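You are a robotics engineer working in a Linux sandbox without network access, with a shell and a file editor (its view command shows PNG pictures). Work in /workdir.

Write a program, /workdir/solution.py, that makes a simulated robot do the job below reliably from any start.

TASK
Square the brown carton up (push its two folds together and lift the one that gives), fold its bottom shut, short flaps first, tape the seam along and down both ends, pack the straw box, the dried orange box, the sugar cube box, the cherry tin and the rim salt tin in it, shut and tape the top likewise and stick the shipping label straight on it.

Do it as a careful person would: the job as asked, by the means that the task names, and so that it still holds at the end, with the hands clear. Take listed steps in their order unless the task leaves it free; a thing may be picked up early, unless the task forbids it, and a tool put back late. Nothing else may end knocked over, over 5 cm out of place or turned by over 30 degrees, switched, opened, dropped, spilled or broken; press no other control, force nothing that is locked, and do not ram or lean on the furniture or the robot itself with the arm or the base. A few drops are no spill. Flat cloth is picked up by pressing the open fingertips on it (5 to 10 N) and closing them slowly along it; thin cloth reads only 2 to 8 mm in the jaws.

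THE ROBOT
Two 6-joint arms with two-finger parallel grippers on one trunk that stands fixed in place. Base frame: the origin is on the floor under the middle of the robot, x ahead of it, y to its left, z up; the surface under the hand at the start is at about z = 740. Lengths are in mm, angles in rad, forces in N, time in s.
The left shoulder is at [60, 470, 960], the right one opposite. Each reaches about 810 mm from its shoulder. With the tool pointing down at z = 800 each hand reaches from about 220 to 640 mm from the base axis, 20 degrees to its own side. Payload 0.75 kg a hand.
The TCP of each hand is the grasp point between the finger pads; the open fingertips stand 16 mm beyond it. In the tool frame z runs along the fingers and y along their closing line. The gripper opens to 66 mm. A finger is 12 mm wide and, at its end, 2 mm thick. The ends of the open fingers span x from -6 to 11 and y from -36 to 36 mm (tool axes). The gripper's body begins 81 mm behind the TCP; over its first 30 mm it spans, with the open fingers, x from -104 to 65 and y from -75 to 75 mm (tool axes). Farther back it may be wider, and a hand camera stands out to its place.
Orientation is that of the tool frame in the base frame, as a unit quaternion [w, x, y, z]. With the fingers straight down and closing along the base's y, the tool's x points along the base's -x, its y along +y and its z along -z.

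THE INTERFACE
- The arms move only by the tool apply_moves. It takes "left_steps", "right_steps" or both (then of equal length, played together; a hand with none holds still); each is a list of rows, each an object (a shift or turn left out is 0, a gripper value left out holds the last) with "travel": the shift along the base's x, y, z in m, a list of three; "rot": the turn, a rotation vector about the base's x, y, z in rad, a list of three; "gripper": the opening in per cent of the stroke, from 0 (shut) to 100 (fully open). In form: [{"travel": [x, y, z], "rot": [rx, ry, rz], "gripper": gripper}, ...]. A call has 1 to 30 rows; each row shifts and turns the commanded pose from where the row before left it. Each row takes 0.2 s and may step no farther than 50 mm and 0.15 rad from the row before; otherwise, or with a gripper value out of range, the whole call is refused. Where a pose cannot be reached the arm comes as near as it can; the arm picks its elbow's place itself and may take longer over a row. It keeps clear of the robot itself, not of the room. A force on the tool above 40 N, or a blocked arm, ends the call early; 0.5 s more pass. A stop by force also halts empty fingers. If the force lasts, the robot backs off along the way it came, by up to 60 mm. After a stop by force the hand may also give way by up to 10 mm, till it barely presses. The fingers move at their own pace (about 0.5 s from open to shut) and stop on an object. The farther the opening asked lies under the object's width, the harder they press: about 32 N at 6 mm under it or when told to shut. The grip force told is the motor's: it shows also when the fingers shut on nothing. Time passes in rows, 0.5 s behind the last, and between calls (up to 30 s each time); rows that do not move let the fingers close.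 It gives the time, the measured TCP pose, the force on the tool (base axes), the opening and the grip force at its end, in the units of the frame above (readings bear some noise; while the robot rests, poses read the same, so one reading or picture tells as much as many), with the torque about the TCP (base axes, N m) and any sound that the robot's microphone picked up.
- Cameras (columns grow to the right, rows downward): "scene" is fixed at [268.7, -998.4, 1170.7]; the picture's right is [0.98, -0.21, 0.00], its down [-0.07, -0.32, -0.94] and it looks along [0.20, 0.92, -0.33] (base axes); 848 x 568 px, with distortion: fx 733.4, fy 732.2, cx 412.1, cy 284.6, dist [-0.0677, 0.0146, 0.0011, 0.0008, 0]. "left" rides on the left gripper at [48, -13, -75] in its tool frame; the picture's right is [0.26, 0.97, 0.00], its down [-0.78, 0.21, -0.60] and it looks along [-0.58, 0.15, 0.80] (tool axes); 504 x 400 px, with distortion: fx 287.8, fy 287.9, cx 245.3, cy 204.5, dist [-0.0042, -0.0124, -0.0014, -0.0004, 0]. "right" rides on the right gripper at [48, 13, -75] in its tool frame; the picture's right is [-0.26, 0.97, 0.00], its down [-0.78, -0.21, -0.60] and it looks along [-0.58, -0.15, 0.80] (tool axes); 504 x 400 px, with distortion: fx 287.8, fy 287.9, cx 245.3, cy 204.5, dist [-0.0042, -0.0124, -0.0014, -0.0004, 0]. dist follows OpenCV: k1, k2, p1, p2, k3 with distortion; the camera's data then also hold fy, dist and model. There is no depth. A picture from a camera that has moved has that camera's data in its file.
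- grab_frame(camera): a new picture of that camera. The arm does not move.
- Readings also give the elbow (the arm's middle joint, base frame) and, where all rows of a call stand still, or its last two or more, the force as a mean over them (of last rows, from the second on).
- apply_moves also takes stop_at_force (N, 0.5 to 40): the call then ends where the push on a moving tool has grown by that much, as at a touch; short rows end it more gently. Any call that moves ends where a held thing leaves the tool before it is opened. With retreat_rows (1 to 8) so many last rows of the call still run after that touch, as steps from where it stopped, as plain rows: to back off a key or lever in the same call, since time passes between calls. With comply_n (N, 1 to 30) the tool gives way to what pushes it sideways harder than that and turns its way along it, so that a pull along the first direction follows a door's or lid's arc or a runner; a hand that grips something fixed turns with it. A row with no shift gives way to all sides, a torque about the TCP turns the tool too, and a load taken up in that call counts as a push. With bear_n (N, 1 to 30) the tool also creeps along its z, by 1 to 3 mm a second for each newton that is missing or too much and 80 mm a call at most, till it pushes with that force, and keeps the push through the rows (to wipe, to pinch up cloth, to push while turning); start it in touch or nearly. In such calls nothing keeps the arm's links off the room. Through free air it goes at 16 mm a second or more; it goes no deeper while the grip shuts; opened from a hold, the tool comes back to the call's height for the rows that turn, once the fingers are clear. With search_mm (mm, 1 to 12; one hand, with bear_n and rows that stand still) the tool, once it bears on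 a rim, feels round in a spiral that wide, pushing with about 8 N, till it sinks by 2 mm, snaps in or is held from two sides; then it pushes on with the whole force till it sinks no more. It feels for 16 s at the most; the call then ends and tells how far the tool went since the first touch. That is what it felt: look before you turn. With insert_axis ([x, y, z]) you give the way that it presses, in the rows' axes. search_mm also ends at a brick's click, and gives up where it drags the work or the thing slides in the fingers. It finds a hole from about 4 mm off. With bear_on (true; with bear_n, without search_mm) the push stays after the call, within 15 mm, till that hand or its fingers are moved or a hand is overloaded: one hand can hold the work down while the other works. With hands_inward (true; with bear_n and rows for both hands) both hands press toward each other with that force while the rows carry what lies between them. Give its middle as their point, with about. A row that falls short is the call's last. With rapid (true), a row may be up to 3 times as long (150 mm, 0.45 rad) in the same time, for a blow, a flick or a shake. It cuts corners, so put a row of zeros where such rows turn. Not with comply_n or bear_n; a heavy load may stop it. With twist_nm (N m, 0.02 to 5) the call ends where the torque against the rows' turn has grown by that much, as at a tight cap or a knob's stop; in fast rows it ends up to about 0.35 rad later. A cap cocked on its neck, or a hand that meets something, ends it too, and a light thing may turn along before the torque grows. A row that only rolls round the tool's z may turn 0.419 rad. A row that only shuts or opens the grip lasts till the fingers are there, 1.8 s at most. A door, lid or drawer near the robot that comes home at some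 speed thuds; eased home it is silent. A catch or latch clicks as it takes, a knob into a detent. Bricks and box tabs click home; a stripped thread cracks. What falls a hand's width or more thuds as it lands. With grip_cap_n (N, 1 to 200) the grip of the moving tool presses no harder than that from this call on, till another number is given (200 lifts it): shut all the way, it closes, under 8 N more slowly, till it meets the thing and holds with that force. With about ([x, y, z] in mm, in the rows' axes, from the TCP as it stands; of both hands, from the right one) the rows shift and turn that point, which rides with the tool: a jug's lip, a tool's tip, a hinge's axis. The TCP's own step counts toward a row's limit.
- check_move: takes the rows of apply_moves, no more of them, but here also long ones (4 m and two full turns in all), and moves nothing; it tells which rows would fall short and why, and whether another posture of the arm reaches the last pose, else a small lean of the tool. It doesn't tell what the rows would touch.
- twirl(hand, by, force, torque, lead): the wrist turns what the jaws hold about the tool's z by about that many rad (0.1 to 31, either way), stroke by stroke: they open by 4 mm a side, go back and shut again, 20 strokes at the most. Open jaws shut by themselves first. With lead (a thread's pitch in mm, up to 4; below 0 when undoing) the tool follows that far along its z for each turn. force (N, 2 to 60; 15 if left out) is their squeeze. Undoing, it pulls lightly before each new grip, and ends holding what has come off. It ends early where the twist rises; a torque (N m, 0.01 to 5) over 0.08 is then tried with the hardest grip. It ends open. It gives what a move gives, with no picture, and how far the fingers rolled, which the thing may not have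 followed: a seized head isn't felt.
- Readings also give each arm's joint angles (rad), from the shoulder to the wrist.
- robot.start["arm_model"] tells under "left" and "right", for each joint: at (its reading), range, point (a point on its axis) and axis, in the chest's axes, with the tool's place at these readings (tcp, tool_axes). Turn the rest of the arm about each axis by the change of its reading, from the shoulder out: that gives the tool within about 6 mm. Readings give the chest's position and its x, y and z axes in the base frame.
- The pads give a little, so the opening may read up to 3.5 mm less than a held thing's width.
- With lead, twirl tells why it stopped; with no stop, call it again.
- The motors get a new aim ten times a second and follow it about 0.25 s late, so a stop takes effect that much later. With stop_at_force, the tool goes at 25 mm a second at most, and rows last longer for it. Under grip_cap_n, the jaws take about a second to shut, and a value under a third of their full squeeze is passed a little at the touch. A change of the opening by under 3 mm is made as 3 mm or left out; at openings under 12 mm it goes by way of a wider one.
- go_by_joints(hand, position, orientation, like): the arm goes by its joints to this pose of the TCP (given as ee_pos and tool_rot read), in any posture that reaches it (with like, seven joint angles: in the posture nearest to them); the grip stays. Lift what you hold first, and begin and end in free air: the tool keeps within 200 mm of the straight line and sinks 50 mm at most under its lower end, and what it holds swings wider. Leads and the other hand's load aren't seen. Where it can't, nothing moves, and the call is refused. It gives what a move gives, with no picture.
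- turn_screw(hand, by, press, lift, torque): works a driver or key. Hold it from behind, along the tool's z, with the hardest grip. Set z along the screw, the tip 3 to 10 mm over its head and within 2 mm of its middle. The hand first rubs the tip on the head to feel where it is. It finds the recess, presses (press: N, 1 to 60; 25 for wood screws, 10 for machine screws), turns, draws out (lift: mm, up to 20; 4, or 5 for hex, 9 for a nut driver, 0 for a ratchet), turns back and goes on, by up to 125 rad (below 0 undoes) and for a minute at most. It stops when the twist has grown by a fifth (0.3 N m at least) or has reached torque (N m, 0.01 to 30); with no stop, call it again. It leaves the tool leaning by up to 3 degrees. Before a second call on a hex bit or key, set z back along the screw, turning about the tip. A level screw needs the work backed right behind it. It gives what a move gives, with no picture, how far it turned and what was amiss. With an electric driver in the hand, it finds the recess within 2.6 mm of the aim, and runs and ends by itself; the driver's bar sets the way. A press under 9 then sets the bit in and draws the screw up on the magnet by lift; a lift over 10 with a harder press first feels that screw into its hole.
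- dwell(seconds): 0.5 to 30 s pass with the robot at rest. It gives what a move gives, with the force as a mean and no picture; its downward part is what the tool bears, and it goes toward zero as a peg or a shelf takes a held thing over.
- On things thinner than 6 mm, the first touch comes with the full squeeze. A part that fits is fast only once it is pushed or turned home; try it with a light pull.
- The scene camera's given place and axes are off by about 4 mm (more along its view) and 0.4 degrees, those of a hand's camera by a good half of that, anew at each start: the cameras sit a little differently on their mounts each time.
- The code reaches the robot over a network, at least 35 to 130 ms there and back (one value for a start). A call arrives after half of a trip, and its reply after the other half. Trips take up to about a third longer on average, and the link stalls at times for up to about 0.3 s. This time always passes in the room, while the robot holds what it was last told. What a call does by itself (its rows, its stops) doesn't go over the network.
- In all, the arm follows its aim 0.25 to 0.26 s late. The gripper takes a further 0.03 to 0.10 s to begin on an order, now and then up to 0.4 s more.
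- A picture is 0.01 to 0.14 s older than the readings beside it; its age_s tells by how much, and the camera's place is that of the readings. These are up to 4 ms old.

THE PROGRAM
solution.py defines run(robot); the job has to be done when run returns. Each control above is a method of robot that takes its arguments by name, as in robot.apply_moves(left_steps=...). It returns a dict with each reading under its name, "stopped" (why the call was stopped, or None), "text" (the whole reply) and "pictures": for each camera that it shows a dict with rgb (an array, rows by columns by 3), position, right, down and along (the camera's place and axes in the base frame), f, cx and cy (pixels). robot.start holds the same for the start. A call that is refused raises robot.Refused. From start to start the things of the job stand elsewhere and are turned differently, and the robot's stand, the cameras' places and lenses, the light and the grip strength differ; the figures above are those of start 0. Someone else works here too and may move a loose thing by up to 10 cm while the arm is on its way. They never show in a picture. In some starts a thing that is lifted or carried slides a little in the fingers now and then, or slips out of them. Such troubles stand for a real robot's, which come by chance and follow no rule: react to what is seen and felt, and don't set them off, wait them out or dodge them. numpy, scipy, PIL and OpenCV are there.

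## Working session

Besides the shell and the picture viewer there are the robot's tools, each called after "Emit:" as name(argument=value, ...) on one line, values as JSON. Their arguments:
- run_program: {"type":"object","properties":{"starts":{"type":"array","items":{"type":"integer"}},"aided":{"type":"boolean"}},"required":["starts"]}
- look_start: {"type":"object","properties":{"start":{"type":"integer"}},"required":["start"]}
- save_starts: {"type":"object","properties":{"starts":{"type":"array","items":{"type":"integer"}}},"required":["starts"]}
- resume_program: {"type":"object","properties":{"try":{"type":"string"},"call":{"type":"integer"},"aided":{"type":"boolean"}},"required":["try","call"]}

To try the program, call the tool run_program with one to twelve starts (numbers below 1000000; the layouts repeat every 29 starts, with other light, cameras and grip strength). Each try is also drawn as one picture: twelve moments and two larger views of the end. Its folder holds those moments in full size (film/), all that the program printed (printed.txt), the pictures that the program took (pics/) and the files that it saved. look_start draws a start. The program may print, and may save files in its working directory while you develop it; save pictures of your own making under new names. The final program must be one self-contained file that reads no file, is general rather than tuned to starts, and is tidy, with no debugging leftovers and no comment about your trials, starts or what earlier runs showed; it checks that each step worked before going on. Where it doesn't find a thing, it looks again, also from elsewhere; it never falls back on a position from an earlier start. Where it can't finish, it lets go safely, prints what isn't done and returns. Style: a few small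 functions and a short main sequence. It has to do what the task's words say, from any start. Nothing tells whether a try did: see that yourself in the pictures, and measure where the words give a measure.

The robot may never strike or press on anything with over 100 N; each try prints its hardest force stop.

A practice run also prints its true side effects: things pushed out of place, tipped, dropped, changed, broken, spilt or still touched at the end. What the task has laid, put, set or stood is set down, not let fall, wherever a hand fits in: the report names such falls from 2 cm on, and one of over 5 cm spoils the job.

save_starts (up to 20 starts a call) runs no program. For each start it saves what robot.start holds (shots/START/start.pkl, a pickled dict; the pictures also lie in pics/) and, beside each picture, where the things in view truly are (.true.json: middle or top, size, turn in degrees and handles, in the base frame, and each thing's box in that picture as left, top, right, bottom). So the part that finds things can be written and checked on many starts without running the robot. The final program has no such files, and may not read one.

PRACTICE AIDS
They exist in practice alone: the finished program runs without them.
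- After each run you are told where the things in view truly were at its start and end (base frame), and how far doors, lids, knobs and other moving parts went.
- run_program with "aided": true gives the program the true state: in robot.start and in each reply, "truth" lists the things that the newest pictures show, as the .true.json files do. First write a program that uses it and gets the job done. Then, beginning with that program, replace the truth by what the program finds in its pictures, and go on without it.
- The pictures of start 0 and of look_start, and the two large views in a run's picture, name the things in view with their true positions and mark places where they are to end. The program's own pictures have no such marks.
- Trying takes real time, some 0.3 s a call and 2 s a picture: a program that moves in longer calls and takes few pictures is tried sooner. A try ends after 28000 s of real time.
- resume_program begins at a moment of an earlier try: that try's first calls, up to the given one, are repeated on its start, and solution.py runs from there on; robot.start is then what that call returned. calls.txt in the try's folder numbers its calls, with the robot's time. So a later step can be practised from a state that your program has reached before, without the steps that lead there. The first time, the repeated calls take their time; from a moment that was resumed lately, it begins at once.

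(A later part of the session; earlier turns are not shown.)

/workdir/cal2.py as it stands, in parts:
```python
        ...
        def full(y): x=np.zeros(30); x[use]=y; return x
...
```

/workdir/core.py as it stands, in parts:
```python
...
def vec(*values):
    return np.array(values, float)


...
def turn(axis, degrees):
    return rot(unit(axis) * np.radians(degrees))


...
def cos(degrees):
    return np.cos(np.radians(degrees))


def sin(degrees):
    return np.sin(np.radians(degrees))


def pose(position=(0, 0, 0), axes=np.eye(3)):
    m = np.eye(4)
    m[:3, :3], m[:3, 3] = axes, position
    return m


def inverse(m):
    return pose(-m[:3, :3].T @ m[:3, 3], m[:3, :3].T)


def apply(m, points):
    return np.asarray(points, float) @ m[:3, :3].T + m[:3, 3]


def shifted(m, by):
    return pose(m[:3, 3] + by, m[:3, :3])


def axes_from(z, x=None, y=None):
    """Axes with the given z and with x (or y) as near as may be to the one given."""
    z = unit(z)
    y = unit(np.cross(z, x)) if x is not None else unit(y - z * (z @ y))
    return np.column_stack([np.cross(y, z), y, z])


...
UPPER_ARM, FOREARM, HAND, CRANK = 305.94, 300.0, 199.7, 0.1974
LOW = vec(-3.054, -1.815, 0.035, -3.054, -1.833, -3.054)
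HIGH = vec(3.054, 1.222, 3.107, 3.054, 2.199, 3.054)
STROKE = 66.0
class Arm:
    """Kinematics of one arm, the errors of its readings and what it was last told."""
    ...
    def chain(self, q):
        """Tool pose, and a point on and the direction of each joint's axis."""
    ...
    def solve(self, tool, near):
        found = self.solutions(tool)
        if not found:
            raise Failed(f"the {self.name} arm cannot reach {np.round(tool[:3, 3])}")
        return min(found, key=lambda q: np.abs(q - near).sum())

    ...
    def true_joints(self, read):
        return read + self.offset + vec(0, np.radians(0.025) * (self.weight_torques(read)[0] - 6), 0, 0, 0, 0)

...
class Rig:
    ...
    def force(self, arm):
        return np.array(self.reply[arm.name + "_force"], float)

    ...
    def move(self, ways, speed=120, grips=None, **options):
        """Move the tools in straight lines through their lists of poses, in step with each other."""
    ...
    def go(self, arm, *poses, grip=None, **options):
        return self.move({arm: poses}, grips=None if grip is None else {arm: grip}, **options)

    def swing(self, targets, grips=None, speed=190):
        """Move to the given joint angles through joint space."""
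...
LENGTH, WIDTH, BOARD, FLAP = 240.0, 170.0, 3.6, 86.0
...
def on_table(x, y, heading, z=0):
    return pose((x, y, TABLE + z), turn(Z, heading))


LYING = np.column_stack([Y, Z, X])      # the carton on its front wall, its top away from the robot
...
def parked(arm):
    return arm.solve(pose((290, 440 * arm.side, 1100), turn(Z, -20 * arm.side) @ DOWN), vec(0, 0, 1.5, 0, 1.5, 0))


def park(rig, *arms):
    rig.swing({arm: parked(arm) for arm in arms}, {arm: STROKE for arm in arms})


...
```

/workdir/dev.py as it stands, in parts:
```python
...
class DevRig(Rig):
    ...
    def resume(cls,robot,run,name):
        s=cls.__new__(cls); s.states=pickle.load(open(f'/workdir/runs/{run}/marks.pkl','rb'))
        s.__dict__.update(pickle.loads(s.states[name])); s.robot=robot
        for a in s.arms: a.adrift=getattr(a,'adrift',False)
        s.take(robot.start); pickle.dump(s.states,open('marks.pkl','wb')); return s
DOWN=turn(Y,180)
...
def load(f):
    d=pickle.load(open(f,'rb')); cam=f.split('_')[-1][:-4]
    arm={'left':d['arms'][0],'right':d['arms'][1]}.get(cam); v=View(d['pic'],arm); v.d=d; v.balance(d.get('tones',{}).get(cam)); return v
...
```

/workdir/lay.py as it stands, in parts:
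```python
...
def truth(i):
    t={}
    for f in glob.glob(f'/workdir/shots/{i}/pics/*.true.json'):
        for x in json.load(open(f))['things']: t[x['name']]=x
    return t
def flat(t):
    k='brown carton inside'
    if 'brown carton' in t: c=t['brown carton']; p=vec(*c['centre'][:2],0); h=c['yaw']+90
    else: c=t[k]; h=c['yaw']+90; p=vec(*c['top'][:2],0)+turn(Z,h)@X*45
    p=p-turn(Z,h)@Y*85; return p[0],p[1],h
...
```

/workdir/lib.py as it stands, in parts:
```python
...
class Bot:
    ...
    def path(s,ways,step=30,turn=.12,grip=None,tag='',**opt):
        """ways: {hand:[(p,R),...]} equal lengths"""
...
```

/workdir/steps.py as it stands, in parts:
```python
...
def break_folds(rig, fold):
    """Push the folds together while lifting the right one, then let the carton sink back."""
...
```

Emit:
resume_program(try="012_start0", call=44, aided=true)

```text
start 0: the program crashed; ended at 124 s after 15 calls; force stops 0; side effects: kit carton left is still touched; picture: runs/042_start0/film.png
truly, at the start (base frame, mm): brown carton middle [475.0, 35.0, 742.0], turned -90.0 degrees; straw box middle [310.0, 156.0, 753.0], turned -89.0 degrees; brown carton inside top [430.0, 35.0, 828.0], turned -90.0 degrees; dried orange box middle [402.0, 339.0, 757.0], turned -90.0 degrees; sugar cube box middle [507.0, 465.0, 755.0], turned -127.0 degrees; cherry tin middle [587.0, 300.0, 760.0], turned 159.0 degrees; rim salt tin middle [646.0, 207.0, 754.0], turned -94.0 degrees; shipping label middle [565.0, -505.0, 815.0], turned -90.0 degrees; brown carton left bottom flap middle [385.0, 70.0, 749.0], turned to 0.0 degrees (shut 90.0, open 0.0); brown carton left wall middle [475.0, 70.0, 749.0], turned to 2.0 degrees (shut 90.0, open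 0.0); brown carton front bottom flap middle [381.0, 35.0, 742.0], turned to 0.0 degrees (shut 90.0, open 0.0); brown carton back bottom flap middle [381.0, -135.0, 752.0], turned to 0.0 degrees (shut 90.0, open 0.0); brown carton right bottom flap middle [385.0, -170.0, 745.0], turned to -0.0 degrees (shut 90.0, open 0.0); brown carton left top flap middle [565.0, 70.0, 749.0], turned to 0.0 degrees (shut 90.0, open 0.0); brown carton back wall middle [475.0, -135.0, 752.0], turned to 178.0 degrees (shut 90.0, open 0.0); brown carton front top flap middle [569.0, 35.0, 742.0], turned to 0.0 degrees (shut 90.0, open 0.0)
truly, at the end (base frame, mm): straw box middle [310.0, 156.0, 753.0], turned -89.0 degrees; brown carton inside top [433.0, -56.0, 828.0], turned -89.0 degrees; dried orange box middle [402.0, 339.0, 757.0], turned -90.0 degrees; sugar cube box middle [507.0, 465.0, 755.0], turned -127.0 degrees; cherry tin middle [587.0, 300.0, 760.0], turned 159.0 degrees; rim salt tin middle [646.0, 207.0, 754.0], turned -94.0 degrees; shipping label middle [565.0, -505.0, 815.0], turned -90.0 degrees; brown carton left wall middle [477.0, -18.0, 764.0], turned to 12.3 degrees (shut 90.0, open 0.0); brown carton left top flap middle [567.0, -16.0, 764.0], turned to 0.0 degrees (shut 90.0, open 0.0); brown carton left bottom flap middle [387.0, -19.0, 764.0], turned to 0.0 degrees (shut 90.0, open 0.0); brown carton back wall middle [480.0, -221.0, 782.0], turned to 167.7 degrees (shut 90.0, open 0.0); brown carton front top flap middle [572.0, -54.0, 742.0], turned to 0.1 degrees (shut 90.0, open 0.0); brown carton front bottom flap middle [384.0, -57.0, 742.0], turned to 0.4 degrees (shut 90.0, open 0.0); brown carton back bottom flap middle [387.0, -223.0, 782.0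], turned to 0.0 degrees (shut 90.0, open 0.0); brown carton back top flap middle [574.0, -220.0, 782.0], turned to 0.0 degrees (shut 90.0, open 0.0); brown carton right wall middle [481.0, -259.0, 760.0], turned to 12.3 degrees (shut 90.0, open 0.0)
truly, parts that move: brown carton left bottom flap turns from 90 (shut) to 0 (open) degrees: 0 at the start, 0 to 0 on the way, 0 at the end; brown carton left wall turns from 90 (shut) to 0 (open) degrees: 2 at the start, 2 to 60.6 on the way, 12.3 at the end; brown carton front bottom flap turns from 90 (shut) to 0 (open) degrees: 0 at the start, 0 to 0.4 on the way, 0.4 at the end; brown carton back bottom flap turns from 90 (shut) to 0 (open) degrees: 0 at the start, 0 to 0 on the way, 0 at the end; brown carton right bottom flap turns from 90 (shut) to 0 (open) degrees: -0 at the start, -0 to -0 on the way, -0 at the end; brown carton left top flap turns from 90 (shut) to 0 (open) degrees: 0 at the start, 0 to 0 on the way, 0 at the end; brown carton back wall turns from 90 (shut) to 0 (open) degrees: 178 at the start, 119.4 to 178 on the way, 167.7 at the end; brown carton front top flap turns from 90 (shut) to 0 (open) degrees: 0 at the start, 0 to 0.2 on the way, 0.1 at the end
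#51 10 front None -90.0 0 in [436.0, 32.0, 829.0] -90.0 lw=8.7 rw=8.7
#51  l p[488 165 758] e[ 8.8 22.2  1. ] er[1.2 0.1 0.4] F[-15  26  12] w65.9 q[0.5 0.8 1.5 0.5 0.8 1.7]
#51  r p[ 485 -267  776] e[  6.8 -26.9  -4.8] er[-2.4  0.5  0.2] F[ -1 -18  -6] w65.9 q[0.4 0.7 1.5 0.  1.  2. ]
#52 25 front None -90.0 0 in [437.0, 31.0, 829.0] -90.0 lw=26.0 rw=26.0
#52  l p[488 165 757] e[ 8.8 22.5  0.1] er[1.3 0.2 0.6] F[-14  25  11] w65.9 q[0.5 0.8 1.5 0.5 0.8 1.7]
#52  r p[ 488 -252  825] e[  9.4 -24.7   1.9] er[-2.1 -0.5  0.6] F[ -4 -19   0] w65.9 q[0.5 0.6 1.5 0.  1.1 2. ]
#53 open front None -90.0 0 in [432.0, 36.0, 831.0] -90.0 lw=60.6 rw=60.6
#54 rest front None -90.0 0 in [427.0, 37.0, 828.0] -90.0 lw=11.9 rw=11.9
== mark rest at call 54
#56 65 front None -90.0 0 in [429.0, -8.0, 828.0] -89.0 lw=12.1 rw=12.0
#58 100 front None -90.0 0 in [433.0, -56.0, 828.0] -89.0 lw=12.3 rw=12.3
#59 held front None -90.0 0 in [433.0, -56.0, 828.0] -89.0 lw=12.3 rw=12.3
#59  l p[484  73 762] e[4.6 4.5 4.7] er[-0.1 -0.5  0.3] F[-1  5  8] w65.9 q[0.5 0.9 1.4 1.2 0.8 1.2]
#59  r p[ 482 -140  912] e[-1.   1.1  2.2] er[ 0.2 -0.   0.3] F[2 1 4] w65.9 q[0.5 0.5 1.4 0.5 1.1 0.3]
Traceback (most recent call last):
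  File "solution.py", line 8, in run
    C=overbend(g,fold); print(C[:3,3]); g.mem['C0']=C; g.snap(); g.angles(); g.mark('square')
  File "/workdir/steps.py", line 95, in overbend
    rig.go(rig.left, shifted(rig.left.goal, fold[:3, 1] * 60 + Z * 60), shifted(above, fold[:3, 1] * 200), above); rig.angles('left off')
    ~~~~~~^^^^^^^^^^^^^^^^^^^^^^^^^^^^^^^^^^^^^^^^^^^^^^^^^^^^^^^^^^^^^^^^^^^^^^^^^^^^^^^^^^^^^^^^^^^^^^^^^^^^^^^
  File "/workdir/core.py", line 262, in go
    return self.move({arm: poses}, grips=None if grip is None else {arm: grip}, **options)
           ~~~~~~~~~^^^^^^^^^^^^^^^^^^^^^^^^^^^^^^^^^^^^^^^^^^^^^^^^^^^^^^^^^^^^^^^^^^^^^^
  File "/workdir/core.py", line 258, in move
    tracks[arm].append(arm.solve(between(start, end, (i + 1) / count), tracks[arm][-1]))
                       ~~~~~~~~~^^^^^^^^^^^^^^^^^^^^^^^^^^^^^^^^^^^^^^^^^^^^^^^^^^^^^^^
  File "/workdir/core.py", line 143, in solve
    raise Failed(f"the {self.name} arm cannot reach {np.round(tool[:3, 3])}")
core.Failed: the left arm cannot reach [472.  -6. 951.]
```

```bash
cd /workdir && cat lay.py && python - <<'EOF'
from lay import *
import numpy as np
t=truth(0)
for k,v in t.items():
    if 'flap' in k or 'wall' in k: continue
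    print(k,{a:b for a,b in v.items() if a not in('name','box')})
for i in range(29):
    t=truth(i); f=flat(t)
    def s(k):
        v=t.get(k); return '   ---   ' if v is None else f"{v['centre'][0]:4.0f},{v['centre'][1]:4.0f},{v['yaw']:4.0f}"
    print(i,np.round(f).astype(int),'|',' | '.join(s(k) for k in('red tape gun','shipping label','straw box','dried orange box','sugar cube box','cherry tin','rim salt tin')))
EOF
```

```text
from dev import *
import json,glob
def truth(i):
    t={}
    for f in glob.glob(f'/workdir/shots/{i}/pics/*.true.json'):
        for x in json.load(open(f))['things']: t[x['name']]=x
    return t
def flat(t):
    k='brown carton inside'
    if 'brown carton' in t: c=t['brown carton']; p=vec(*c['centre'][:2],0); h=c['yaw']+90
    else: c=t[k]; h=c['yaw']+90; p=vec(*c['top'][:2],0)+turn(Z,h)@X*45
    p=p-turn(Z,h)@Y*85; return p[0],p[1],h
if __name__=='__main__':
  W=np.full((5*330,6*330,3),255,np.uint8)
  for i in range(29):
    t=truth(i); x,y,h=flat(t); im=W[(i//6)*330:(i//6+1)*330,(i%6)*330:(i%6+1)*330]
    px=lambda p:np.round(np.stack([165-p[...,1]/4.4,300-(p[...,0]-100)/3.2*.727-60],-1)).astype(np.int32)
    def rect(x,y,h,a,b,col): cv2.polylines(im,[px(apply(on_table(x,y,h),[(-a/2,-b/2,0),(a/2,-b/2,0),(a/2,b/2,0),(-a/2,b/2,0)]))],True,col,1)
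    rect(x,y,h,274,410,(0,90,160)); rect(100,0,0,164,1400,(90,90,90))
    for k,v in t.items():
        if 'carton' not in k and 'size' in v and 'centre' in v: rect(*v['centre'][:2],v['yaw'],*v['size'][:2],(0,0,255) if 'gun' in k else (200,0,0) if 'label' in k else (0,130,0))
    cv2.circle(im,tuple(px(vec(450,0,0))),2,(0,0,0),-1); cv2.putText(im,f'{i}: {x:.0f},{y:.0f},{h:.0f}',(5,40),0,.55,(0,0,0),1)
  cv2.imwrite('v/lay.png',np.vstack([W[r*330+20:r*330+240] for r in range(5)]))
brown carton {'centre': [475.0, 35.0, 742.0], 'size': [240.0, 101.0, 4.0], 'yaw': -90.0, 'tilt': 0, 'foot_top_z': [740.0, 743.0]}
straw box {'centre': [310.0, 156.0, 753.0], 'size': [140.0, 36.0, 26.0], 'yaw': -89.0, 'tilt': 0, 'foot_top_z': [740.0, 766.0]}
brown carton inside {'top': [430.0, 35.0, 828.0], 'size': [228.0, 158.0], 'yaw': -90.0}
dried orange box {'centre': [402.0, 339.0, 757.0], 'size': [85.0, 52.0, 34.0], 'yaw': -90.0, 'tilt': 0, 'foot_top_z': [740.0, 774.0]}
sugar cube box {'centre': [507.0, 465.0, 755.0], 'size': [70.0, 46.0, 30.0], 'yaw': -127.0, 'tilt': 0, 'foot_top_z': [740.0, 770.0]}
cherry tin {'centre': [587.0, 300.0, 760.0], 'size': [52.0, 52.0, 40.0], 'yaw': 159.0, 'tilt': 0, 'foot_top_z': [740.0, 780.0]}
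rim salt tin {'centre': [646.0, 207.0, 754.0], 'size': [54.0, 54.0, 28.0], 'yaw': -94.0, 'tilt': 0, 'foot_top_z': [740.0, 768.0]}
shipping label {'centre': [565.0, -505.0, 815.0], 'size': [76.0, 114.0, 0.0], 'yaw': -90.0, 'tilt': 0, 'foot_top_z': [814.0, 816.0]}
0 [475 -50   0] |    ---    |  565,-505, -90 |  310, 156, -89 |  402, 339, -90 |  507, 465,-127 |  587, 300, 159 |  646, 207, -94
1 [458  40   5] |    ---    |  454,-432, -88 |  344, 435, 115 |  456, 326, -49 |  693, 246, -20 |  456, 544, -50 |  583, 333, 156
2 [475   0   0] |    ---    |  565,-455, -90 |  340, 437,  76 |  640, 332,-175 |  659, 132,  44 |  532, 462, 172 |  610, 467, -16
3 [425   0   0] |    ---    |  515,-455, -90 |  356, 480, 177 |  383, 326, -34 |  570, 290,  75 |  487, 289, -89 |  592, 386, 149
4 [466 -99   2] |    ---    |  603,-524,-109 |  464, 179,  25 |  474, 441,-132 |  438, 291, 115 |  638, 256,-108 |  610, 386, -43
5 [378  64  15] |    ---    |  615,-415,-103 |  459, 477,-103 |  324, 513, 129 |  519, 285,  87 |  316, 348,-109 |  555, 379,  66
6 [ 421 -137   13] |    ---    |  442,-594, -56 |  377, 319, -81 |  309, 134,-173 |  448, 216,  85 |  577,  90,-151 |  546, 237,  73
7 [375   0   0] |    ---    |  465,-455, -90 |  373, 295, -73 |  563, 410,   2 |  282, 295, -86 |  282, 475, 135 |  442, 471, -36
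8 [425   0   0] |    ---    |  515,-455, -90 |  342, 440,  95 |  608, 329, -16 |  386, 292, 154 |  297, 305, -78 |  442, 484,-139
9 [525 100   0] |  564,-213,   5 |  615,-355, -90 |  383, 546, -90 |  704, 212, -92 |  499, 435,  97 |  638, 438,  84 |  607, 576,  12
10 [425   0   0] |    ---    |  515,-455, -90 |  324, 382, 137 |  403, 270,-170 |  440, 425,-164 |  587, 371, 177 |  609, 100,  29
11 [396 -64  27] |    ---    |  564,-554, -58 |  314, 294,  51 |  441, 288,-171 |  576, 175, 166 |  422, 422, -68 |  553, 364,-127
12 [ 461 -132  -15] |    ---    |  386,-570,-115 |  305, 193, -84 |  647, 266, 161 |  479, 191,  87 |  421, 322,  55 |  537, 365,-148
13 [443 -10  16] |    ---    |  470,-509, -97 |  326, 300, -69 |  610, 389, 115 |  585, 193, -86 |  448, 294, -69 |  447, 402,  39
14 [475 -50   0] |    ---    |  565,-505, -90 |  330, 314,  73 |  449, 207,-167 |  652, 278, 129 |  457, 295,-115 |  619, 406, -14
15 [475 -50   0] |    ---    |  565,-505, -90 |  349, 298,  59 |  481, 279,-100 |  612, 260, -36 |  444, 461,-102 |  615, 423, 101
16 [391 -27  -3] |    ---    |  390,-481,-124 |  354, 527,-168 |  498, 527, -91 |  434, 272,-102 |  314, 348, 148 |  511, 337, 175
17 [422  30 -18] |    ---    |  478,-448, -82 |  476, 555, -27 |  336, 322, -80 |  629, 340,  85 |  355, 502,-154 |  518, 297,-115
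18 [475 -50   0] |    ---    |  565,-505, -90 |  315, 312, -88 |  634, 414,  46 |  645, 194, 172 |  525, 387,  39 |  553, 275,-145
19 [ 375 -100    0] |    ---    |  465,-555, -90 |  330, 192,-117 |  557, 307,-117 |  553,-103, -68 |  418, 332,   9 |  458, 171,-150
20 [475 -50   0] |    ---    |  565,-505, -90 |  332, 392, -63 |  469, 246,-124 |  604, 300,-103 |  592, 426,  17 |  630, 192,  78
21 [404 -31   0] |    ---    |  502,-482,-116 |  319, 462, -79 |  388, 313, -78 |  501, 246, -27 |  443, 514, 111 |  536, 415,  68
22 [383 -20  -1] |    ---    |  553,-491, -85 |  290, 330, 101 |  400, 282, -82 |  592,  18,   6 |  464, 395,-110 |  341, 496, -61
23 [434 -36  10] |    ---    |  407,-463,-108 |  474, 445,-177 |  308, 374,-112 |  508, 307,-135 |  602, 395,  83 |  401, 307, 169
24 [397  30   3] |    ---    |  411,-461, -61 |  299, 346, 110 |  446, 407,  95 |  438, 298,   8 |  335, 516,  77 |  480, 502,-155
25 [435  43  15] |    ---    |  557,-450, -81 |  312, 435,-122 |  461, 357,-136 |  615, 323, -10 |  451, 519, -59 |  593, 458,  82
26 [384 -67 -14] |    ---    |  538,-546, -57 |  358, 253,  58 |  547, 423,  72 |  471, 248, 136 |  355, 371,   2 |  643, 206, 165
27 [425   0   0] |    ---    |  515,-455, -90 |  311, 427, -56 |  594, 313,  64 |  599,  57,  78 |  308, 265, 136 |  459, 450, -50
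28 [385 -13   7] |    ---    |  496,-475,-118 |  310, 404,-107 |  596, 451,-164 |  529, 264,-141 |  415, 268,  74 |  482, 357,  39
```

```bash
cd /workdir && python - <<'EOF'
from dev import *
import glob
seen={}
for f in glob.glob('runs/0[23]*/p_*.pkl'):
    d=pickle.load(open(f,'rb'))
    for t in d['truth'] or []:
        if t['name'] in('red tape gun','label feeder') and t['name'] not in seen: seen[t['name']]=t
print(seen)
EOF
cat > fake.py <<'EOF'
"""offline reach + collision check"""
from lay import *
def boxpts(lo,hi,n=(3,3,2)): return np.stack(np.meshgrid(*[np.linspace(a,b,k) for a,b,k in zip(lo,hi,n)],indexing='ij'),-1).reshape(-1,3)
def handpts(w):
    P=[boxpts((-22,-75,-105),(22,75,-78),(2,7,2)),boxpts((45,-30,-97),(65,30,-75),(2,3,2)),boxpts((-104,-25,-140),(-55,25,-97),(3,3,3)),boxpts((-30,-30,-200),(30,30,-105),(2,2,4))]
    for s in(1,-1):
        for z,xs,t in((16,(-1.2,8.6),2),(-6,(-7,12.9),11.7),(-28,(-17,20),17),(-50,(-27,27),20),(-78,(-27,27),20)):
            P.append([(x,s*(w/2+y),z) for x in xs for y in(0,t)])
    return np.vstack(P)
def sd(P,M,size):
    q=np.abs(apply(inverse(M),P))-np.array(size)/2
    return np.linalg.norm(np.maximum(q,0),axis=-1)+np.minimum(q.max(-1),0)
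def obstacles(i):
    t=truth(i); F=on_table(*flat(t)); O={}
    for k,v in t.items():
        if 'carton' in k or 'label' in k or 'gun' in k: continue
        O[k]=(pose(v['centre'],turn(Z,v['yaw'])),v['size'])
    l=t['shipping label']; M=pose(l['centre'],turn(Z,l['yaw']+90))
    O['label']=(M,(114,76,2)); O['feeder']=(M@pose((26,0,-38)),(106,100,74))
    G=F@pose((39,-313,29),turn(Z,5))
    if os.path.exists('/workdir/guns.pkl'):
        g=pickle.load(open('/workdir/guns.pkl','rb')).get(i)
        if g is not None: G=pose(g['centre'],turn(Z,g['yaw']))
    O['roll']=(G@pose((36.5,9.5,0)),(100,100,58)); O['handle']=(G@pose((-88,-17,0)),(130,20,36)); O['nose']=(G@pose((115,-35,0)),(80,56,58))
    O['platform']=(pose((32,0,683)),(300,1600,300)); O['table']=(pose((600,0,690)),(700,2000,100))
    O['leaflet']=(F@pose((215+45,-50,120),turn(Y,22)),(4,330,260))
    return O,F,G
class Fake(Rig):
    def __init__(s,i):
        s.i=i; s.O,s.F,s.G=obstacles(i); s.left,s.right=s.arms=Arm('left',1),Arm('right',-1); s.mem={}; s.tag=''; s.near={}; s.skip=set(); s.worst={}; s.held={}
        for a in s.arms: a.q=a.read=parked(a); a.w=66
    def angles(s,tag=''): s.tag=tag or s.tag
    def show(s,*a): pass
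    def snap(s,*a,**k): pass
    def mark(s,*a): pass
    def call(s,*a,**k): pass
    def settle(s,*a,**k): pass
    def jump(s,arm,q): arm.q=arm.read=q
    def width(s,arm): return arm.w
    def body(s,arm):
        T,pts,_=arm.chain(arm.q); sh,el,wr=pts[0],pts[2],pts[3]
        H=apply(T,handpts(arm.w)); A=np.vstack([np.linspace(wr,el,7),np.linspace(el,sh,6)[1:4]])
        if arm in s.held: H=np.vstack([H,apply(T,s.held[arm])])
        return np.vstack([H,A]),np.r_[np.zeros(len(H)),np.full(len(A),38)]
    def note(s,k,d):
        if d<s.near.get(k,(1e9,))[0]: s.near[k]=(d,s.tag)
    def play(s,tracks,grips=None,**o):
        for a,w in (grips or {}).items(): a.w=w
        for i in range(max(map(len,tracks.values()))):
            for a,tr in tracks.items():
                q=tr[min(i,len(tr)-1)]; s.note(a.name[0]+'-jointstep',15-np.abs(q-a.q).max()*30); a.q=a.read=q
                P,r=s.body(a)
                for k,(M,size) in s.O.items():
                    if k not in s.skip: s.note(a.name[0]+'-'+k,(sd(P,M,size)-r).min()+(10 if k=='table' else 0))
                s.note(a.name[0]+'-reach',605-np.linalg.norm(a.chain(q)[1][3]-a.shoulder))
                s.note(a.name[0]+'-range',np.degrees(min((q-LOW).min(),(HIGH-q).min())))
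            (P,r),(Q,u)=s.body(s.left),s.body(s.right)
            s.note('arms',(np.linalg.norm(P[:,None]-Q,axis=2)-r[:,None]-u).min()-8)
        return True
def check(fn,layouts=range(29),lim=8):
    for i in layouts:
        g=Fake(i); err=''
        try: fn(g)
        except Failed as e: err=f'FAIL after "{g.tag}": {e}'
        bad=' '.join(f'{k}={d:.0f}@{t}' for k,(d,t) in g.near.items() if d<lim)
        if err or bad: print(i,np.round(flat(truth(i))).astype(int),err,bad)
EOF
cat > t1.py <<'EOF'
from fake import *
from steps import *
def fn(g):
    fold=g.F@pose(Y*205); break_folds(g,fold)
check(fn)
EOF
python t1.py
```

```text
{'red tape gun': {'name': 'red tape gun', 'centre': [412.0, -111.0, 912.0], 'size': [307.0, 125.0, 58.0], 'yaw': 17.0, 'tilt': 98, 'foot_top_z': [746.0, 1078.0], 'handles': [[349.0, -126.0, 982.0]]}, 'label feeder': {'name': 'label feeder', 'centre': [591.0, -505.0, 777.0], 'size': [120.0, 118.0, 75.0], 'yaw': -90.0, 'tilt': 0, 'foot_top_z': [740.0, 815.0]}}
1 [458  40   5]  l-dried orange box=-1@25
3 [425   0   0]  l-cherry tin=6@25
4 [466 -99   2]  l-straw box=1@
5 [378  64  15]  l-cherry tin=6@25
6 [ 421 -137   13]  l-dried orange box=6@open
7 [375   0   0]  l-straw box=-2@open
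9 [525 100   0] FAIL after "": the right arm cannot reach [ 525. -107.  758.] r-range=7@
10 [425   0   0]  l-dried orange box=-1@25
11 [396 -64  27]  l-jointstep=-5@25
12 [ 461 -132  -15]  l-range=6@
14 [475 -50   0]  l-dried orange box=-9@ l-cherry tin=-0@25
15 [475 -50   0]  l-dried orange box=6@25
17 [422  30 -18]  l-rim salt tin=6@open
19 [ 375 -100    0]  l-straw box=7@25
20 [475 -50   0]  l-dried orange box=6@open
21 [404 -31   0]  l-dried orange box=6@25
22 [383 -20  -1]  l-dried orange box=7@open
24 [397  30   3]  l-sugar cube box=3@25
28 [385 -13   7]  l-cherry tin=-2@open
```

```bash
cd /workdir && cat > steps.py <<'EOF'
from core import *


# ---------------------------------------------------------------- squaring the carton and standing it up

def pusher(contact, push, lean, up=Z):
    """The fingers side by side, their tips at contact, leaning from -up towards push."""
    axes = axes_from(push * sin(lean) - up * cos(lean), x=push * cos(lean) + up * sin(lean))
    return pose(contact, axes) @ pose((-np.interp(lean, (80, 100), (8.6, -1.2)), 0, -16))


def level(degrees):
    return vec(cos(degrees), sin(degrees), 0)


def bearing(v):
    return np.degrees(np.arctan2(v[1], v[0]))


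def at_left_fold(arm, fold, square, press, lift=0):
    contact = apply(fold, (0, -press, lift + np.interp(square, (25, 45), (6, 9))))
    push = min(bearing(-fold[:3, 1]), bearing(contact - arm.shoulder) - 30)
    return pusher(contact, level(push), np.interp(square, (60, 85), (24, 29)))


def at_right_fold(fold, square, press, down=0):
    """One finger behind the right fold; the other is higher, and comes over the carton as that opens."""
    below = np.interp(square, (25, 45), (8, 20)) + down
    corner = vec(0, -LENGTH - WIDTH * cos(square) - BOARD * sin(square), BOARD + WIDTH * sin(square))
    tip = corner + vec(0, press + np.interp(square, (45, 65, 85), (-1.6, 3, 1)), -below)
    axes = turn(Z, np.interp(square, (45, 85), (-90, -20))) @ turn(X, 30) @ DOWN
    return fold @ pose(tip, axes) @ pose((-8.6, STROKE / 2, -16))


def on_upper_wall(arm, fold, square, press):
    contact = apply(fold, (-15, -100 - WIDTH * cos(square), 2 * BOARD + WIDTH * sin(square) - press))
    return pusher(contact, level(bearing(contact - arm.shoulder) - 30), 45) @ pose(X * 9.8)


def both(rig, pairs, **options):
    return rig.move(dict(zip(rig.arms, zip(*pairs))), **options)


def stretch(arm, tool):
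    return np.linalg.norm(apply(tool, -Z * HAND) - arm.shoulder)


def square_up(rig, flat):
    """Push the folds together, lifting the right one, and go so far past square that it springs back to it."""
    left, right = rig.arms

    def fold(square, slide):
        return flat @ pose(Y * ((LENGTH + WIDTH) / 2 - slide * np.interp(cos(square), (cos(85), cos(35)), (1, 0))))

    def hands(square, press):
        return at_left_fold(left, fold(square, slide), square, press), at_right_fold(fold(square, slide), square, press)

    slide = min(range(40, 151, 10), key=lambda by: max(stretch(left, on_upper_wall(left, fold(85, by), 85, 0)),
                                                       stretch(right, at_right_fold(fold(85, by), 85, 0))))
    start, end, wide = fold(2, 0), fold(85, slide), hands(2, -7)
    inside = at_left_fold(left, start, 2, 15, 12), shifted(wide[1], Z * 15)
    rig.swing({arm: arm.solve(shifted(tool, Z * 120), arm.q) for arm, tool in zip(rig.arms, inside)}, {left: 0})
    both(rig, [inside])
    rig.go(left, at_left_fold(left, start, 2, -16, 12), at_left_fold(left, start, 2, -8, 9), speed=40)
    rig.settle(left, right)
    both(rig, [wide], speed=50); rig.show('down')
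    both(rig, [hands(*stage) for stage in ((2, 8), (6, 25), (10, 25))], speed=25); rig.angles('10'); rig.show()
    both(rig, [hands(square, 25) for square in (15, 20, 25)], speed=40); rig.angles('25'); rig.show()
    both(rig, [hands(a, np.interp(a, (25, 45), (25, 3))) for a in range(30, 46, 5)], speed=70); rig.angles('45')
    both(rig, [hands(a, 3) for a in range(50, 86, 5)], speed=70); rig.angles('85'); rig.show(); rig.snap()
    rig.go(right, at_right_fold(end, 85, 2, 15), speed=40); rig.angles('held'); rig.show('', right)
    above = on_upper_wall(left, end, 85, -25)
    rig.go(left, shifted(left.goal, flat[:3, 1] * 25 + Z * 30), shifted(above, flat[:3, 1] * 150), above); rig.angles('left off')
    rig.go(left, on_upper_wall(left, end, 85, 5), speed=40); rig.snap()
    rig.go(right, shifted(right.goal, Z * 20 - flat[:3, 1] * 20), shifted(right.goal, Z * 80 - flat[:3, 1] * 120)); rig.angles('right off')
    rig.go(left, *(on_upper_wall(left, end, a, 5) for a in range(90, 136, 5)), speed=70); rig.angles('135'); rig.show('', left)
    rig.go(left, *(on_upper_wall(left, end, a, 4) for a in range(130, 89, -5)), speed=70); rig.angles('90')
    rig.go(left, on_upper_wall(left, end, 90, -30), speed=40); rig.angles('free')
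    return end @ pose((0, -LENGTH / 2, BOARD + WIDTH / 2), LYING)
EOF
cat > t1.py <<'EOF'
from fake import *
from steps import *
def fn(g):
    square_up(g,g.F)
check(fn)
EOF
python t1.py
cat > solution.py <<'EOF'
import sys; sys.path.insert(0,'/workdir')
from dev import *
from steps import *
def run(robot):
    g=DevRig.resume(robot,'012_start0','survey'); L,R=g.arms
    F=on_table(*g.mem['place'])
    C=square_up(g,F); print(C[:3,3]); g.mem['C0']=C; g.snap(); g.angles(); g.mark('square')
EOF
```

```text
0 [475 -50   0]  r-range=5@
1 [458  40   5]  l-dried orange box=2@
2 [475   0   0]  r-range=6@
3 [425   0   0]  r-jointstep=-78@45 r-range=7@45
4 [466 -99   2]  l-straw box=8@ r-range=5@
5 [378  64  15]  l-cherry tin=3@
6 [ 421 -137   13]  l-dried orange box=5@ r-jointstep=8@
7 [375   0   0]  l-straw box=-6@ r-jointstep=-78@45 r-range=6@45
8 [425   0   0]  l-sugar cube box=6@ r-jointstep=-78@45 r-range=7@45
10 [425   0   0]  l-dried orange box=1@ r-jointstep=-78@45 r-range=7@45
12 [ 461 -132  -15]  l-range=5@45 r-jointstep=-78@45 r-range=5@45
14 [475 -50   0]  l-dried orange box=-4@ r-range=5@
15 [475 -50   0]  r-range=5@
16 [391 -27  -3]  r-jointstep=-78@45 r-range=5@
17 [422  30 -18]  r-jointstep=-78@45 r-range=5@45
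18 [475 -50   0]  r-range=5@
19 [ 375 -100    0]  r-jointstep=-78@45 r-range=6@45
20 [475 -50   0]  l-dried orange box=2@ r-range=5@
21 [404 -31   0]  r-jointstep=-78@45 r-range=5@45
22 [383 -20  -1]  l-dried orange box=4@ r-jointstep=-78@45 r-range=5@45
24 [397  30   3]  l-sugar cube box=7@ r-jointstep=-78@45 r-range=6@
26 [384 -67 -14]  r-jointstep=-78@45 r-range=5@45
27 [425   0   0]  r-jointstep=-78@45 r-range=7@45
28 [385 -13   7]  r-jointstep=-78@45 r-range=5@
```

```bash
cd /workdir && cat > t2.py <<'EOF'
from fake import *
from steps import *
class F2(Fake):
    def angles(s,tag=''): print(tag,s.left.q,s.right.q)
    def show(s,tag='',*a): tag=='down' and s.angles(tag)
for i in (0,3):
    g=F2(i); square_up(g,g.F)
EOF
python t2.py
```

```text
down [0.47 0.73 1.58 0.58 0.72 1.62] [ 0.53  0.55  1.94 -0.95  0.32  2.97]
10 [0.53 0.77 1.5  0.56 0.73 1.71] [ 0.6   0.53  1.86 -0.78  0.42  2.84]
25 [0.53 0.77 1.5  0.56 0.73 1.71] [ 0.63  0.45  1.82 -0.63  0.52  2.7 ]
45 [0.5  0.75 1.54 0.57 0.73 1.67] [ 0.64  0.39  1.78 -0.54  0.61  2.6 ]
85 [0.53 0.79 1.49 0.69 0.71 1.6 ] [0.57 0.47 1.46 0.42 0.83 0.69]
held [0.53 0.79 1.49 0.69 0.71 1.6 ] [0.57 0.48 1.48 0.44 0.79 0.66]
left off [0.71 0.54 1.34 0.72 0.74 2.05] [0.57 0.48 1.48 0.44 0.79 0.66]
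right off [0.71 0.58 1.38 0.78 0.68 1.96] [0.32 0.23 1.6  0.48 1.02 0.48]
135 [0.5  0.4  1.89 1.2  0.52 1.44] [0.32 0.23 1.6  0.48 1.02 0.48]
90 [0.69 0.54 1.44 0.81 0.67 1.93] [0.32 0.23 1.6  0.48 1.02 0.48]
free [0.69 0.5  1.39 0.73 0.73 2.03] [0.32 0.23 1.6  0.48 1.02 0.48]
down [0.42 0.59 1.9  0.71 0.6  1.4 ] [ 0.71  0.53  1.99  2.11 -0.39  0.07]
10 [0.49 0.61 1.83 0.69 0.6  1.5 ] [ 0.78  0.52  1.89  2.3  -0.49 -0.09]
25 [0.49 0.61 1.83 0.69 0.6  1.5 ] [ 0.8   0.44  1.84  2.45 -0.6  -0.24]
45 [0.47 0.6  1.86 0.69 0.61 1.47] [ 0.8   0.37  1.81  2.53 -0.68 -0.34]
85 [0.55 0.66 1.76 0.82 0.6  1.46] [0.67 0.38 1.61 0.4  0.74 0.78]
held [0.55 0.66 1.76 0.82 0.6  1.46] [0.67 0.4  1.63 0.42 0.7  0.75]
left off [0.74 0.39 1.59 0.81 0.68 1.92] [0.67 0.4  1.63 0.42 0.7  0.75]
right off [0.74 0.43 1.63 0.89 0.62 1.82] [0.41 0.11 1.77 0.46 0.94 0.55]
135 [0.51 0.28 2.1  1.34 0.51 1.26] [0.41 0.11 1.77 0.46 0.94 0.55]
90 [0.72 0.4  1.68 0.91 0.61 1.79] [0.41 0.11 1.77 0.46 0.94 0.55]
free [0.72 0.35 1.64 0.81 0.68 1.91] [0.41 0.11 1.77 0.46 0.94 0.55]
```

```bash
cd /workdir && python - <<'EOF'
s=open('steps.py').read()
s=s.replace("""    axes = turn(Z, np.interp(square, (45, 85), (-90, -20))) @ turn(X, 30) @ DOWN
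    return fold @ pose(tip, axes) @ pose((-8.6, STROKE / 2, -16))""","""    axes = turn(Z, np.interp(square, (45, 85), (-90, -20))) @ turn(X, np.interp(square, (25, 45), (20, 30))) @ turn(Y, 5)
    return fold @ pose(tip, axes @ turn(X, 180)) @ pose((1.2, -STROKE / 2, -16))""")
open('steps.py','w').write(s)
EOF
python t1.py; python t2.py | cut -c1-100
```

```text
1 [458  40   5]  l-dried orange box=2@
4 [466 -99   2]  l-straw box=8@
5 [378  64  15]  l-cherry tin=3@
6 [ 421 -137   13]  l-dried orange box=5@ r-jointstep=-80@left off r-range=5@left off
7 [375   0   0]  l-straw box=-6@
8 [425   0   0]  l-sugar cube box=6@
10 [425   0   0]  l-dried orange box=1@
11 [396 -64  27]  r-jointstep=-79@45 r-range=5@45
12 [ 461 -132  -15]  l-range=5@45
13 [443 -10  16]  r-range=6@left off
14 [475 -50   0]  l-dried orange box=-4@
20 [475 -50   0]  l-dried orange box=2@
22 [383 -20  -1]  l-dried orange box=4@
24 [397  30   3]  l-sugar cube box=7@
down [0.47 0.73 1.58 0.58 0.72 1.62] [ 0.46  0.58  1.82 -0.2   0.39 -0.95]
10 [0.53 0.77 1.5  0.56 0.73 1.71] [ 0.53  0.57  1.75 -0.21  0.49 -0.88]
25 [0.53 0.77 1.5  0.56 0.73 1.71] [ 0.56  0.5   1.7  -0.19  0.61 -0.89]
45 [0.5  0.75 1.54 0.57 0.73 1.67] [ 0.62  0.37  1.8  -0.45  0.52 -0.64]
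85 [0.53 0.79 1.49 0.69 0.71 1.6 ] [ 0.55  0.49  1.42  0.5   0.92 -2.51]
held [0.53 0.79 1.49 0.69 0.71 1.6 ] [ 0.55  0.51  1.45  0.51  0.88 -2.54]
left off [0.71 0.54 1.34 0.72 0.74 2.05] [ 0.55  0.51  1.45  0.51  0.88 -2.54]
right off [0.71 0.58 1.38 0.78 0.68 1.96] [ 0.31  0.26  1.56  0.52  1.12 -2.69]
135 [0.5  0.4  1.89 1.2  0.52 1.44] [ 0.31  0.26  1.56  0.52  1.12 -2.69]
90 [0.69 0.54 1.44 0.81 0.67 1.93] [ 0.31  0.26  1.56  0.52  1.12 -2.69]
free [0.69 0.5  1.39 0.73 0.73 2.03] [ 0.31  0.26  1.56  0.52  1.12 -2.69]
down [0.42 0.59 1.9  0.71 0.6  1.4 ] [ 0.63  0.55  1.9  -0.36  0.38 -0.64]
10 [0.49 0.61 1.83 0.69 0.6  1.5 ] [ 0.7   0.54  1.8  -0.32  0.5  -0.63]
25 [0.49 0.61 1.83 0.69 0.6  1.5 ] [ 0.72  0.47  1.75 -0.28  0.62 -0.67]
45 [0.47 0.6  1.86 0.69 0.61 1.47] [ 0.78  0.35  1.85 -0.56  0.57 -0.39]
85 [0.55 0.66 1.76 0.82 0.6  1.46] [ 0.65  0.4   1.58  0.49  0.82 -2.44]
held [0.55 0.66 1.76 0.82 0.6  1.46] [ 0.65  0.42  1.6   0.51  0.79 -2.47]
left off [0.74 0.39 1.59 0.81 0.68 1.92] [ 0.65  0.42  1.6   0.51  0.79 -2.47]
right off [0.74 0.43 1.63 0.89 0.62 1.82] [ 0.39  0.14  1.74  0.52  1.03 -2.64]
135 [0.51 0.28 2.1  1.34 0.51 1.26] [ 0.39  0.14  1.74  0.52  1.03 -2.64]
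90 [0.72 0.4  1.68 0.91 0.61 1.79] [ 0.39  0.14  1.74  0.52  1.03 -2.64]
free [0.72 0.35 1.64 0.81 0.68 1.91] [ 0.39  0.14  1.74  0.52  1.03 -2.64]
```

Emit:
resume_program(try="012_start0", call=44, aided=true)

```text
start 0: the program ran to its end; ended at 137 s after 22 calls; force stops 0; side effects: none; picture: runs/043_start0/film.png
truly, at the start (base frame, mm): brown carton middle [475.0, 35.0, 742.0], turned -90.0 degrees; straw box middle [310.0, 156.0, 753.0], turned -89.0 degrees; brown carton inside top [430.0, 35.0, 828.0], turned -90.0 degrees; dried orange box middle [402.0, 339.0, 757.0], turned -90.0 degrees; sugar cube box middle [507.0, 465.0, 755.0], turned -127.0 degrees; cherry tin middle [587.0, 300.0, 760.0], turned 159.0 degrees; rim salt tin middle [646.0, 207.0, 754.0], turned -94.0 degrees; shipping label middle [565.0, -505.0, 815.0], turned -90.0 degrees; brown carton left bottom flap middle [385.0, 70.0, 749.0], turned to 0.0 degrees (shut 90.0, open 0.0); brown carton left wall middle [475.0, 70.0, 749.0], turned to 2.0 degrees (shut 90.0, open 0.0); brown carton front bottom flap middle [381.0, 35.0, 742.0], turned to 0.0 degrees (shut 90.0, open 0.0); brown carton back bottom flap middle [381.0, -135.0, 752.0], turned to 0.0 degrees (shut 90.0, open 0.0); brown carton right bottom flap middle [385.0, -170.0, 745.0], turned to -0.0 degrees (shut 90.0, open 0.0); brown carton left top flap middle [565.0, 70.0, 749.0], turned to 0.0 degrees (shut 90.0, open 0.0); brown carton back wall middle [475.0, -135.0, 752.0], turned to 178.0 degrees (shut 90.0, open 0.0); brown carton front top flap middle [569.0, 35.0, 742.0], turned to 0.0 degrees (shut 90.0, open 0.0)
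truly, at the end (base frame, mm): brown carton middle [476.0, 44.0, 742.0], turned -91.0 degrees; straw box middle [310.0, 156.0, 753.0], turned -89.0 degrees; brown carton inside top [431.0, 44.0, 828.0], turned -91.0 degrees; dried orange box middle [402.0, 339.0, 757.0], turned -90.0 degrees; sugar cube box middle [507.0, 465.0, 755.0], turned -127.0 degrees; cherry tin middle [587.0, 300.0, 760.0], turned 159.0 degrees; rim salt tin middle [646.0, 207.0, 754.0], turned -94.0 degrees; shipping label middle [565.0, -505.0, 815.0], turned -90.0 degrees; brown carton back wall middle [474.0, -104.0, 830.0], turned to 150.4 degrees (shut 90.0, open 0.0); brown carton left wall middle [476.0, 91.0, 787.0], turned to 29.6 degrees (shut 90.0, open 0.0); brown carton back bottom flap middle [380.0, -103.0, 830.0], turned to 0.0 degrees (shut 90.0, open 0.0); brown carton left bottom flap middle [386.0, 92.0, 787.0], turned to 0.0 degrees (shut 90.0, open 0.0); brown carton back top flap middle [568.0, -105.0, 830.0], turned to 0.0 degrees (shut 90.0, open 0.0); brown carton left top flap middle [566.0, 90.0, 787.0], turned to 0.0 degrees (shut 90.0, open 0.0); brown carton right wall middle [474.0, -151.0, 784.0], turned to 29.6 degrees (shut 90.0, open 0.0); brown carton front bottom flap middle [382.0, 45.0, 742.0], turned to 0.1 degrees (shut 90.0, open 0.0)
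truly, parts that move: brown carton left bottom flap turns from 90 (shut) to 0 (open) degrees: 0 at the start, 0 to 0 on the way, 0 at the end; brown carton left wall turns from 90 (shut) to 0 (open) degrees: 2 at the start, 2 to 87.5 on the way, 29.6 at the end; brown carton front bottom flap turns from 90 (shut) to 0 (open) degrees: 0 at the start, 0 to 0.1 on the way, 0.1 at the end; brown carton back bottom flap turns from 90 (shut) to 0 (open) degrees: 0 at the start, 0 to 0 on the way, 0 at the end; brown carton right bottom flap turns from 90 (shut) to 0 (open) degrees: -0 at the start, -0 to -0 on the way, -0 at the end; brown carton left top flap turns from 90 (shut) to 0 (open) degrees: 0 at the start, 0 to 0 on the way, 0 at the end; brown carton back wall turns from 90 (shut) to 0 (open) degrees: 178 at the start, 92.5 to 178 on the way, 150.4 at the end; brown carton front top flap turns from 90 (shut) to 0 (open) degrees: 0 at the start, 0 to 0.2 on the way, 0.2 at the end
#51 down l p[479 175 758] e[-0.6  0.4  0.7] er[-0.1  0.1 -0.4] F[-9  6  5] w0.0 q[0.5 0.8 1.5 0.6 0.8 1.6]
#51 down r p[ 505 -266  770] e[1.  1.9 2.4] er[ 0.2 -0.3  0.1] F[-4 -3  3] w65.9 q[ 0.4  0.6  1.8 -0.1  0.4 -1. ]
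#52 10 front None -90.0 0 in [441.0, 34.0, 829.0] -91.0 lw=8.0 rw=8.0
#52  l p[492 166 757] e[12.3 23.7  0.3] er[ 1.1 -0.2  1.5] F[-12  24  10] w0.0 q[0.5 0.8 1.5 0.5 0.8 1.7]
#52  r p[ 510 -262  785] e[  5.4 -28.   -5.9] er[-3.1  0.9  0.2] F[ -2 -21  -5] w65.9 q[ 0.5  0.6  1.7 -0.2  0.5 -1. ]
#53 25 front None -90.0 0 in [442.0, 33.0, 829.0] -91.0 lw=25.6 rw=25.6
#53  l p[493 166 758] e[13.  23.6  0.7] er[ 1.1 -0.3  1.4] F[-10  26  10] w0.0 q[0.5 0.8 1.5 0.5 0.8 1.7]
#53  r p[ 514 -248  836] e[  9.8 -26.3   2.4] er[-2.4 -0.4  0.5] F[ -4 -19   0] w65.9 q[ 0.5  0.5  1.7 -0.2  0.6 -1. ]
#54 45 front None -90.0 0 in [433.0, 35.0, 829.0] -90.0 lw=39.2 rw=39.2
#56 85 front None -90.0 0 in [431.0, -10.0, 831.0] -90.0 lw=87.1 rw=87.1
#56  l p[481 127 758] e[ 1.1  1.4 -0.6] er[ 0.2 -0.2  0.1] F[-7  6  2] w0.0 q[0.5 0.8 1.5 0.7 0.8 1.6]
#56  r p[ 490 -126  924] e[ 1.8 -3.5  0.3] er[-0.  -0.3 -0.1] F[-11  -6   0] w65.9 q[ 0.5  0.5  1.4  0.5  0.9 -2.5]
#58 held front [476.0, -9.0, 744.0] -90.0 1 in [431.0, -11.0, 831.0] -90.0 lw=87.5 rw=87.5
#58  r p[ 491 -124  915] e[ 2.9 -0.8  6.8] er[ 0.6 -0.8  0. ] F[ 3  0 10] w65.9 q[ 0.5  0.5  1.4  0.6  0.9 -2.6]
#59 left off front [476.0, -9.0, 742.0] -90.0 0 in [432.0, -9.0, 828.0] -90.0 lw=86.4 rw=86.4
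#62 right off front [476.0, 44.0, 742.0] -91.0 0 in [431.0, 44.0, 828.0] -91.0 lw=29.6 rw=29.6
#63 135 front [476.0, 44.0, 742.0] -91.0 0 in [431.0, 44.0, 828.0] -91.0 lw=29.6 rw=29.6
#63  l p[459 142 877] e[-1.6 -1.   2. ] er[-0.  -0.1 -0.1] F[ 5 -3 -1] w0.0 q[0.5 0.4 1.9 1.2 0.6 1.5]
#64 90 front [476.0, 44.0, 742.0] -91.0 0 in [431.0, 44.0, 828.0] -91.0 lw=29.6
#65 free front [476.0, 44.0, 742.0] -91.0 0 in [431.0, 44.0, 828.0] -91.0 lw=29.6 rw=29.6
[479.21  -6.78 828.6 ]
#66  front [476.0, 44.0, 742.0] -91.0 0 in [431.0, 44.0, 828.0] -91.0 lw=29.6 rw=29.6
== mark square at call 66
```

```bash
cd /workdir && cat > comp.py <<'EOF'
from dev import *
import glob
rows=[]
for f in glob.glob('runs/*/load.pkl'):
    with open(f,'rb') as h:
        while True:
            try: rows+=pickle.load(h)
            except EOFError: break
A={'left':Arm('left',1),'right':Arm('right',-1)}
D=[];T=[]
for n,q,r,sl,F,M in rows:
    tool,p,ax=A[n].chain(r); tau=np.cross(ax,tool[:3,3]-p)@F/1000+ax@M
    d=np.degrees(q-r); D.append(d); T.append(tau)
    if np.abs(d).max()>.9 and len(sys.argv)>1: print(n[0],'d',d,'tau',tau,'F',F)
D=np.array(D);T=np.array(T); big=np.abs(D).max(1)>.9
print(len(D),big.sum())
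for j in range(6):
    k=(D[big,j]@T[big,j])/(D[big,j]@D[big,j]); print(j,'deg/Nm',round(-1/k,3),'res Nm',round(np.std(T[big,j]-k*D[big,j]),2),'free sd',round(np.std(T[~big,j]),2))
EOF
python comp.py v
```

```text
l d [ 2.63  0.44 -0.49  1.5  -0.36  0.02] tau [-7.15 -1.07  5.22 -2.22  2.49  0.13] F [-11.9  24.3  10.2]
r d [ 2.62 -0.35 -0.4   2.02 -1.39  1.76] tau [-8.31  4.69  6.2  -1.9   3.2  -0.61] F [ -2.5 -21.   -5.2]
l d [ 2.63  0.44 -0.38  1.61 -0.36  0.02] tau [-8.15 -1.02  5.07 -2.46  2.28  0.12] F [-10.4  25.6   9.9]
r d [ 2.7   0.61 -0.53  1.69 -0.65  2.49] tau [-7.34  1.53  4.59 -2.07  2.97 -0.69] F [ -3.6 -19.4   0.5]
l d [ 1.1  -0.06 -0.28  0.56 -0.17 -0.02] tau [-3.86  1.19 -2.31 -0.65 -2.29 -0.01] F [12.6  0.3 -6.3]
r d [ 0.94  0.41 -0.3  -0.34 -0.32  1.58] tau [-1.6  -0.24 -2.52 -0.68 -0.83 -0.18] F [ 9.5  1.5 -0.2]
l d [ 2.4   0.56 -0.55  1.5  -1.05  0.65] tau [-6.51 -0.79  6.47 -2.47  3.67 -0.09] F [-14.7  26.   11.7]
r d [ 2.44 -0.43 -0.32  2.38 -0.79  1.3 ] tau [-7.04  4.28  4.73 -2.57  1.77 -0.34] F [ -1.4 -18.   -5.7]
l d [ 2.4   0.44 -0.49  1.61 -1.05  0.36] tau [-6.5  -0.89  5.87 -2.38  3.04 -0.01] F [-13.7  24.7  10.8]
r d [ 2.24  0.44 -0.43  2.38 -0.59  1.67] tau [-6.64  1.62  4.2  -2.76  2.5  -0.54] F [ -3.8 -18.7   0.1]
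r d [ 0.81  0.93 -0.21  1.06 -0.39  0.98] tau [-2.23 -1.8   3.08 -0.94  3.47 -0.3 ] F [-11.4 -13.7   5.6]
66 11
0 deg/Nm 0.348 res Nm 0.55 free sd 0.75
1 deg/Nm 0.517 res Nm 1.5 free sd 1.8
2 deg/Nm 0.101 res Nm 2.49 free sd 2.34
3 deg/Nm 0.82 res Nm 0.48 free sd 0.3
4 deg/Nm 0.324 res Nm 1.44 free sd 1.29
5 deg/Nm 3.721 res Nm 0.11 free sd 0.06
```

```bash
cd /workdir && python - <<'EOF'
s=open('steps.py').read()
s=s.replace("rig.go(left, on_upper_wall(left, end, 85, 5), speed=40); rig.snap()","rig.go(left, on_upper_wall(left, end, 87, 10), speed=40); rig.show()")
s=s.replace("on_upper_wall(left, end, a, 5) for a in range(90, 136, 5)","on_upper_wall(left, end, a, np.interp(a, (90, 120), (10, 5))) for a in range(90, 136, 5)")
s=s.replace("(-90, -20)","(-90, -35)")
s=s.replace("rig.go(right, shifted(right.goal, Z * 20 - flat[:3, 1] * 20), shifted(right.goal, Z * 80 - flat[:3, 1] * 120))","rig.go(right, shifted(right.goal, Z * 20 - flat[:3, 1] * 20), shifted(right.goal, Z * 60 - flat[:3, 1] * 70))")
open('steps.py','w').write(s)
EOF
python t1.py | grep -v "^[0-9]* \[[^]]*\]  l-[a-z ]*=-\?[0-9]*@$"
cat >> solution.py <<'EOF'
    park(g,L,R); DevRig.verbose=False
    for arm,p,lean in ((R,vec(480,-220,740),0),(R,vec(340,-260,740),0),(L,vec(420,500,740),30)):
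        T=pusher(p,level(bearing(p-arm.shoulder)+180),-lean)
        g.swing({arm:arm.solve(shifted(T,Z*120),arm.q)},{arm:0}); g.go(arm,shifted(T,Z*8)); g.settle(arm)
        for d in (2,5,8,11,14,8,2):
            if not g.go(arm,shifted(T,-Z*d),speed=30): break
            tool,pp,ax=arm.chain(arm.q); tau=np.cross(ax,tool[:3,3]-pp)@g.force(arm)/1000+ax@g.reply[arm.name+'_wrist_torque']
            print(d,'e',(arm.tool-arm.goal)[:3,3],'dq',np.degrees(arm.q-arm.true_joints(arm.read))[1:5],'tau',tau[1:5],'F',g.force(arm))
        g.go(arm,shifted(T,Z*120)); park(g,arm)
EOF
```

```text
12 [ 461 -132  -15]  l-range=5@45
```

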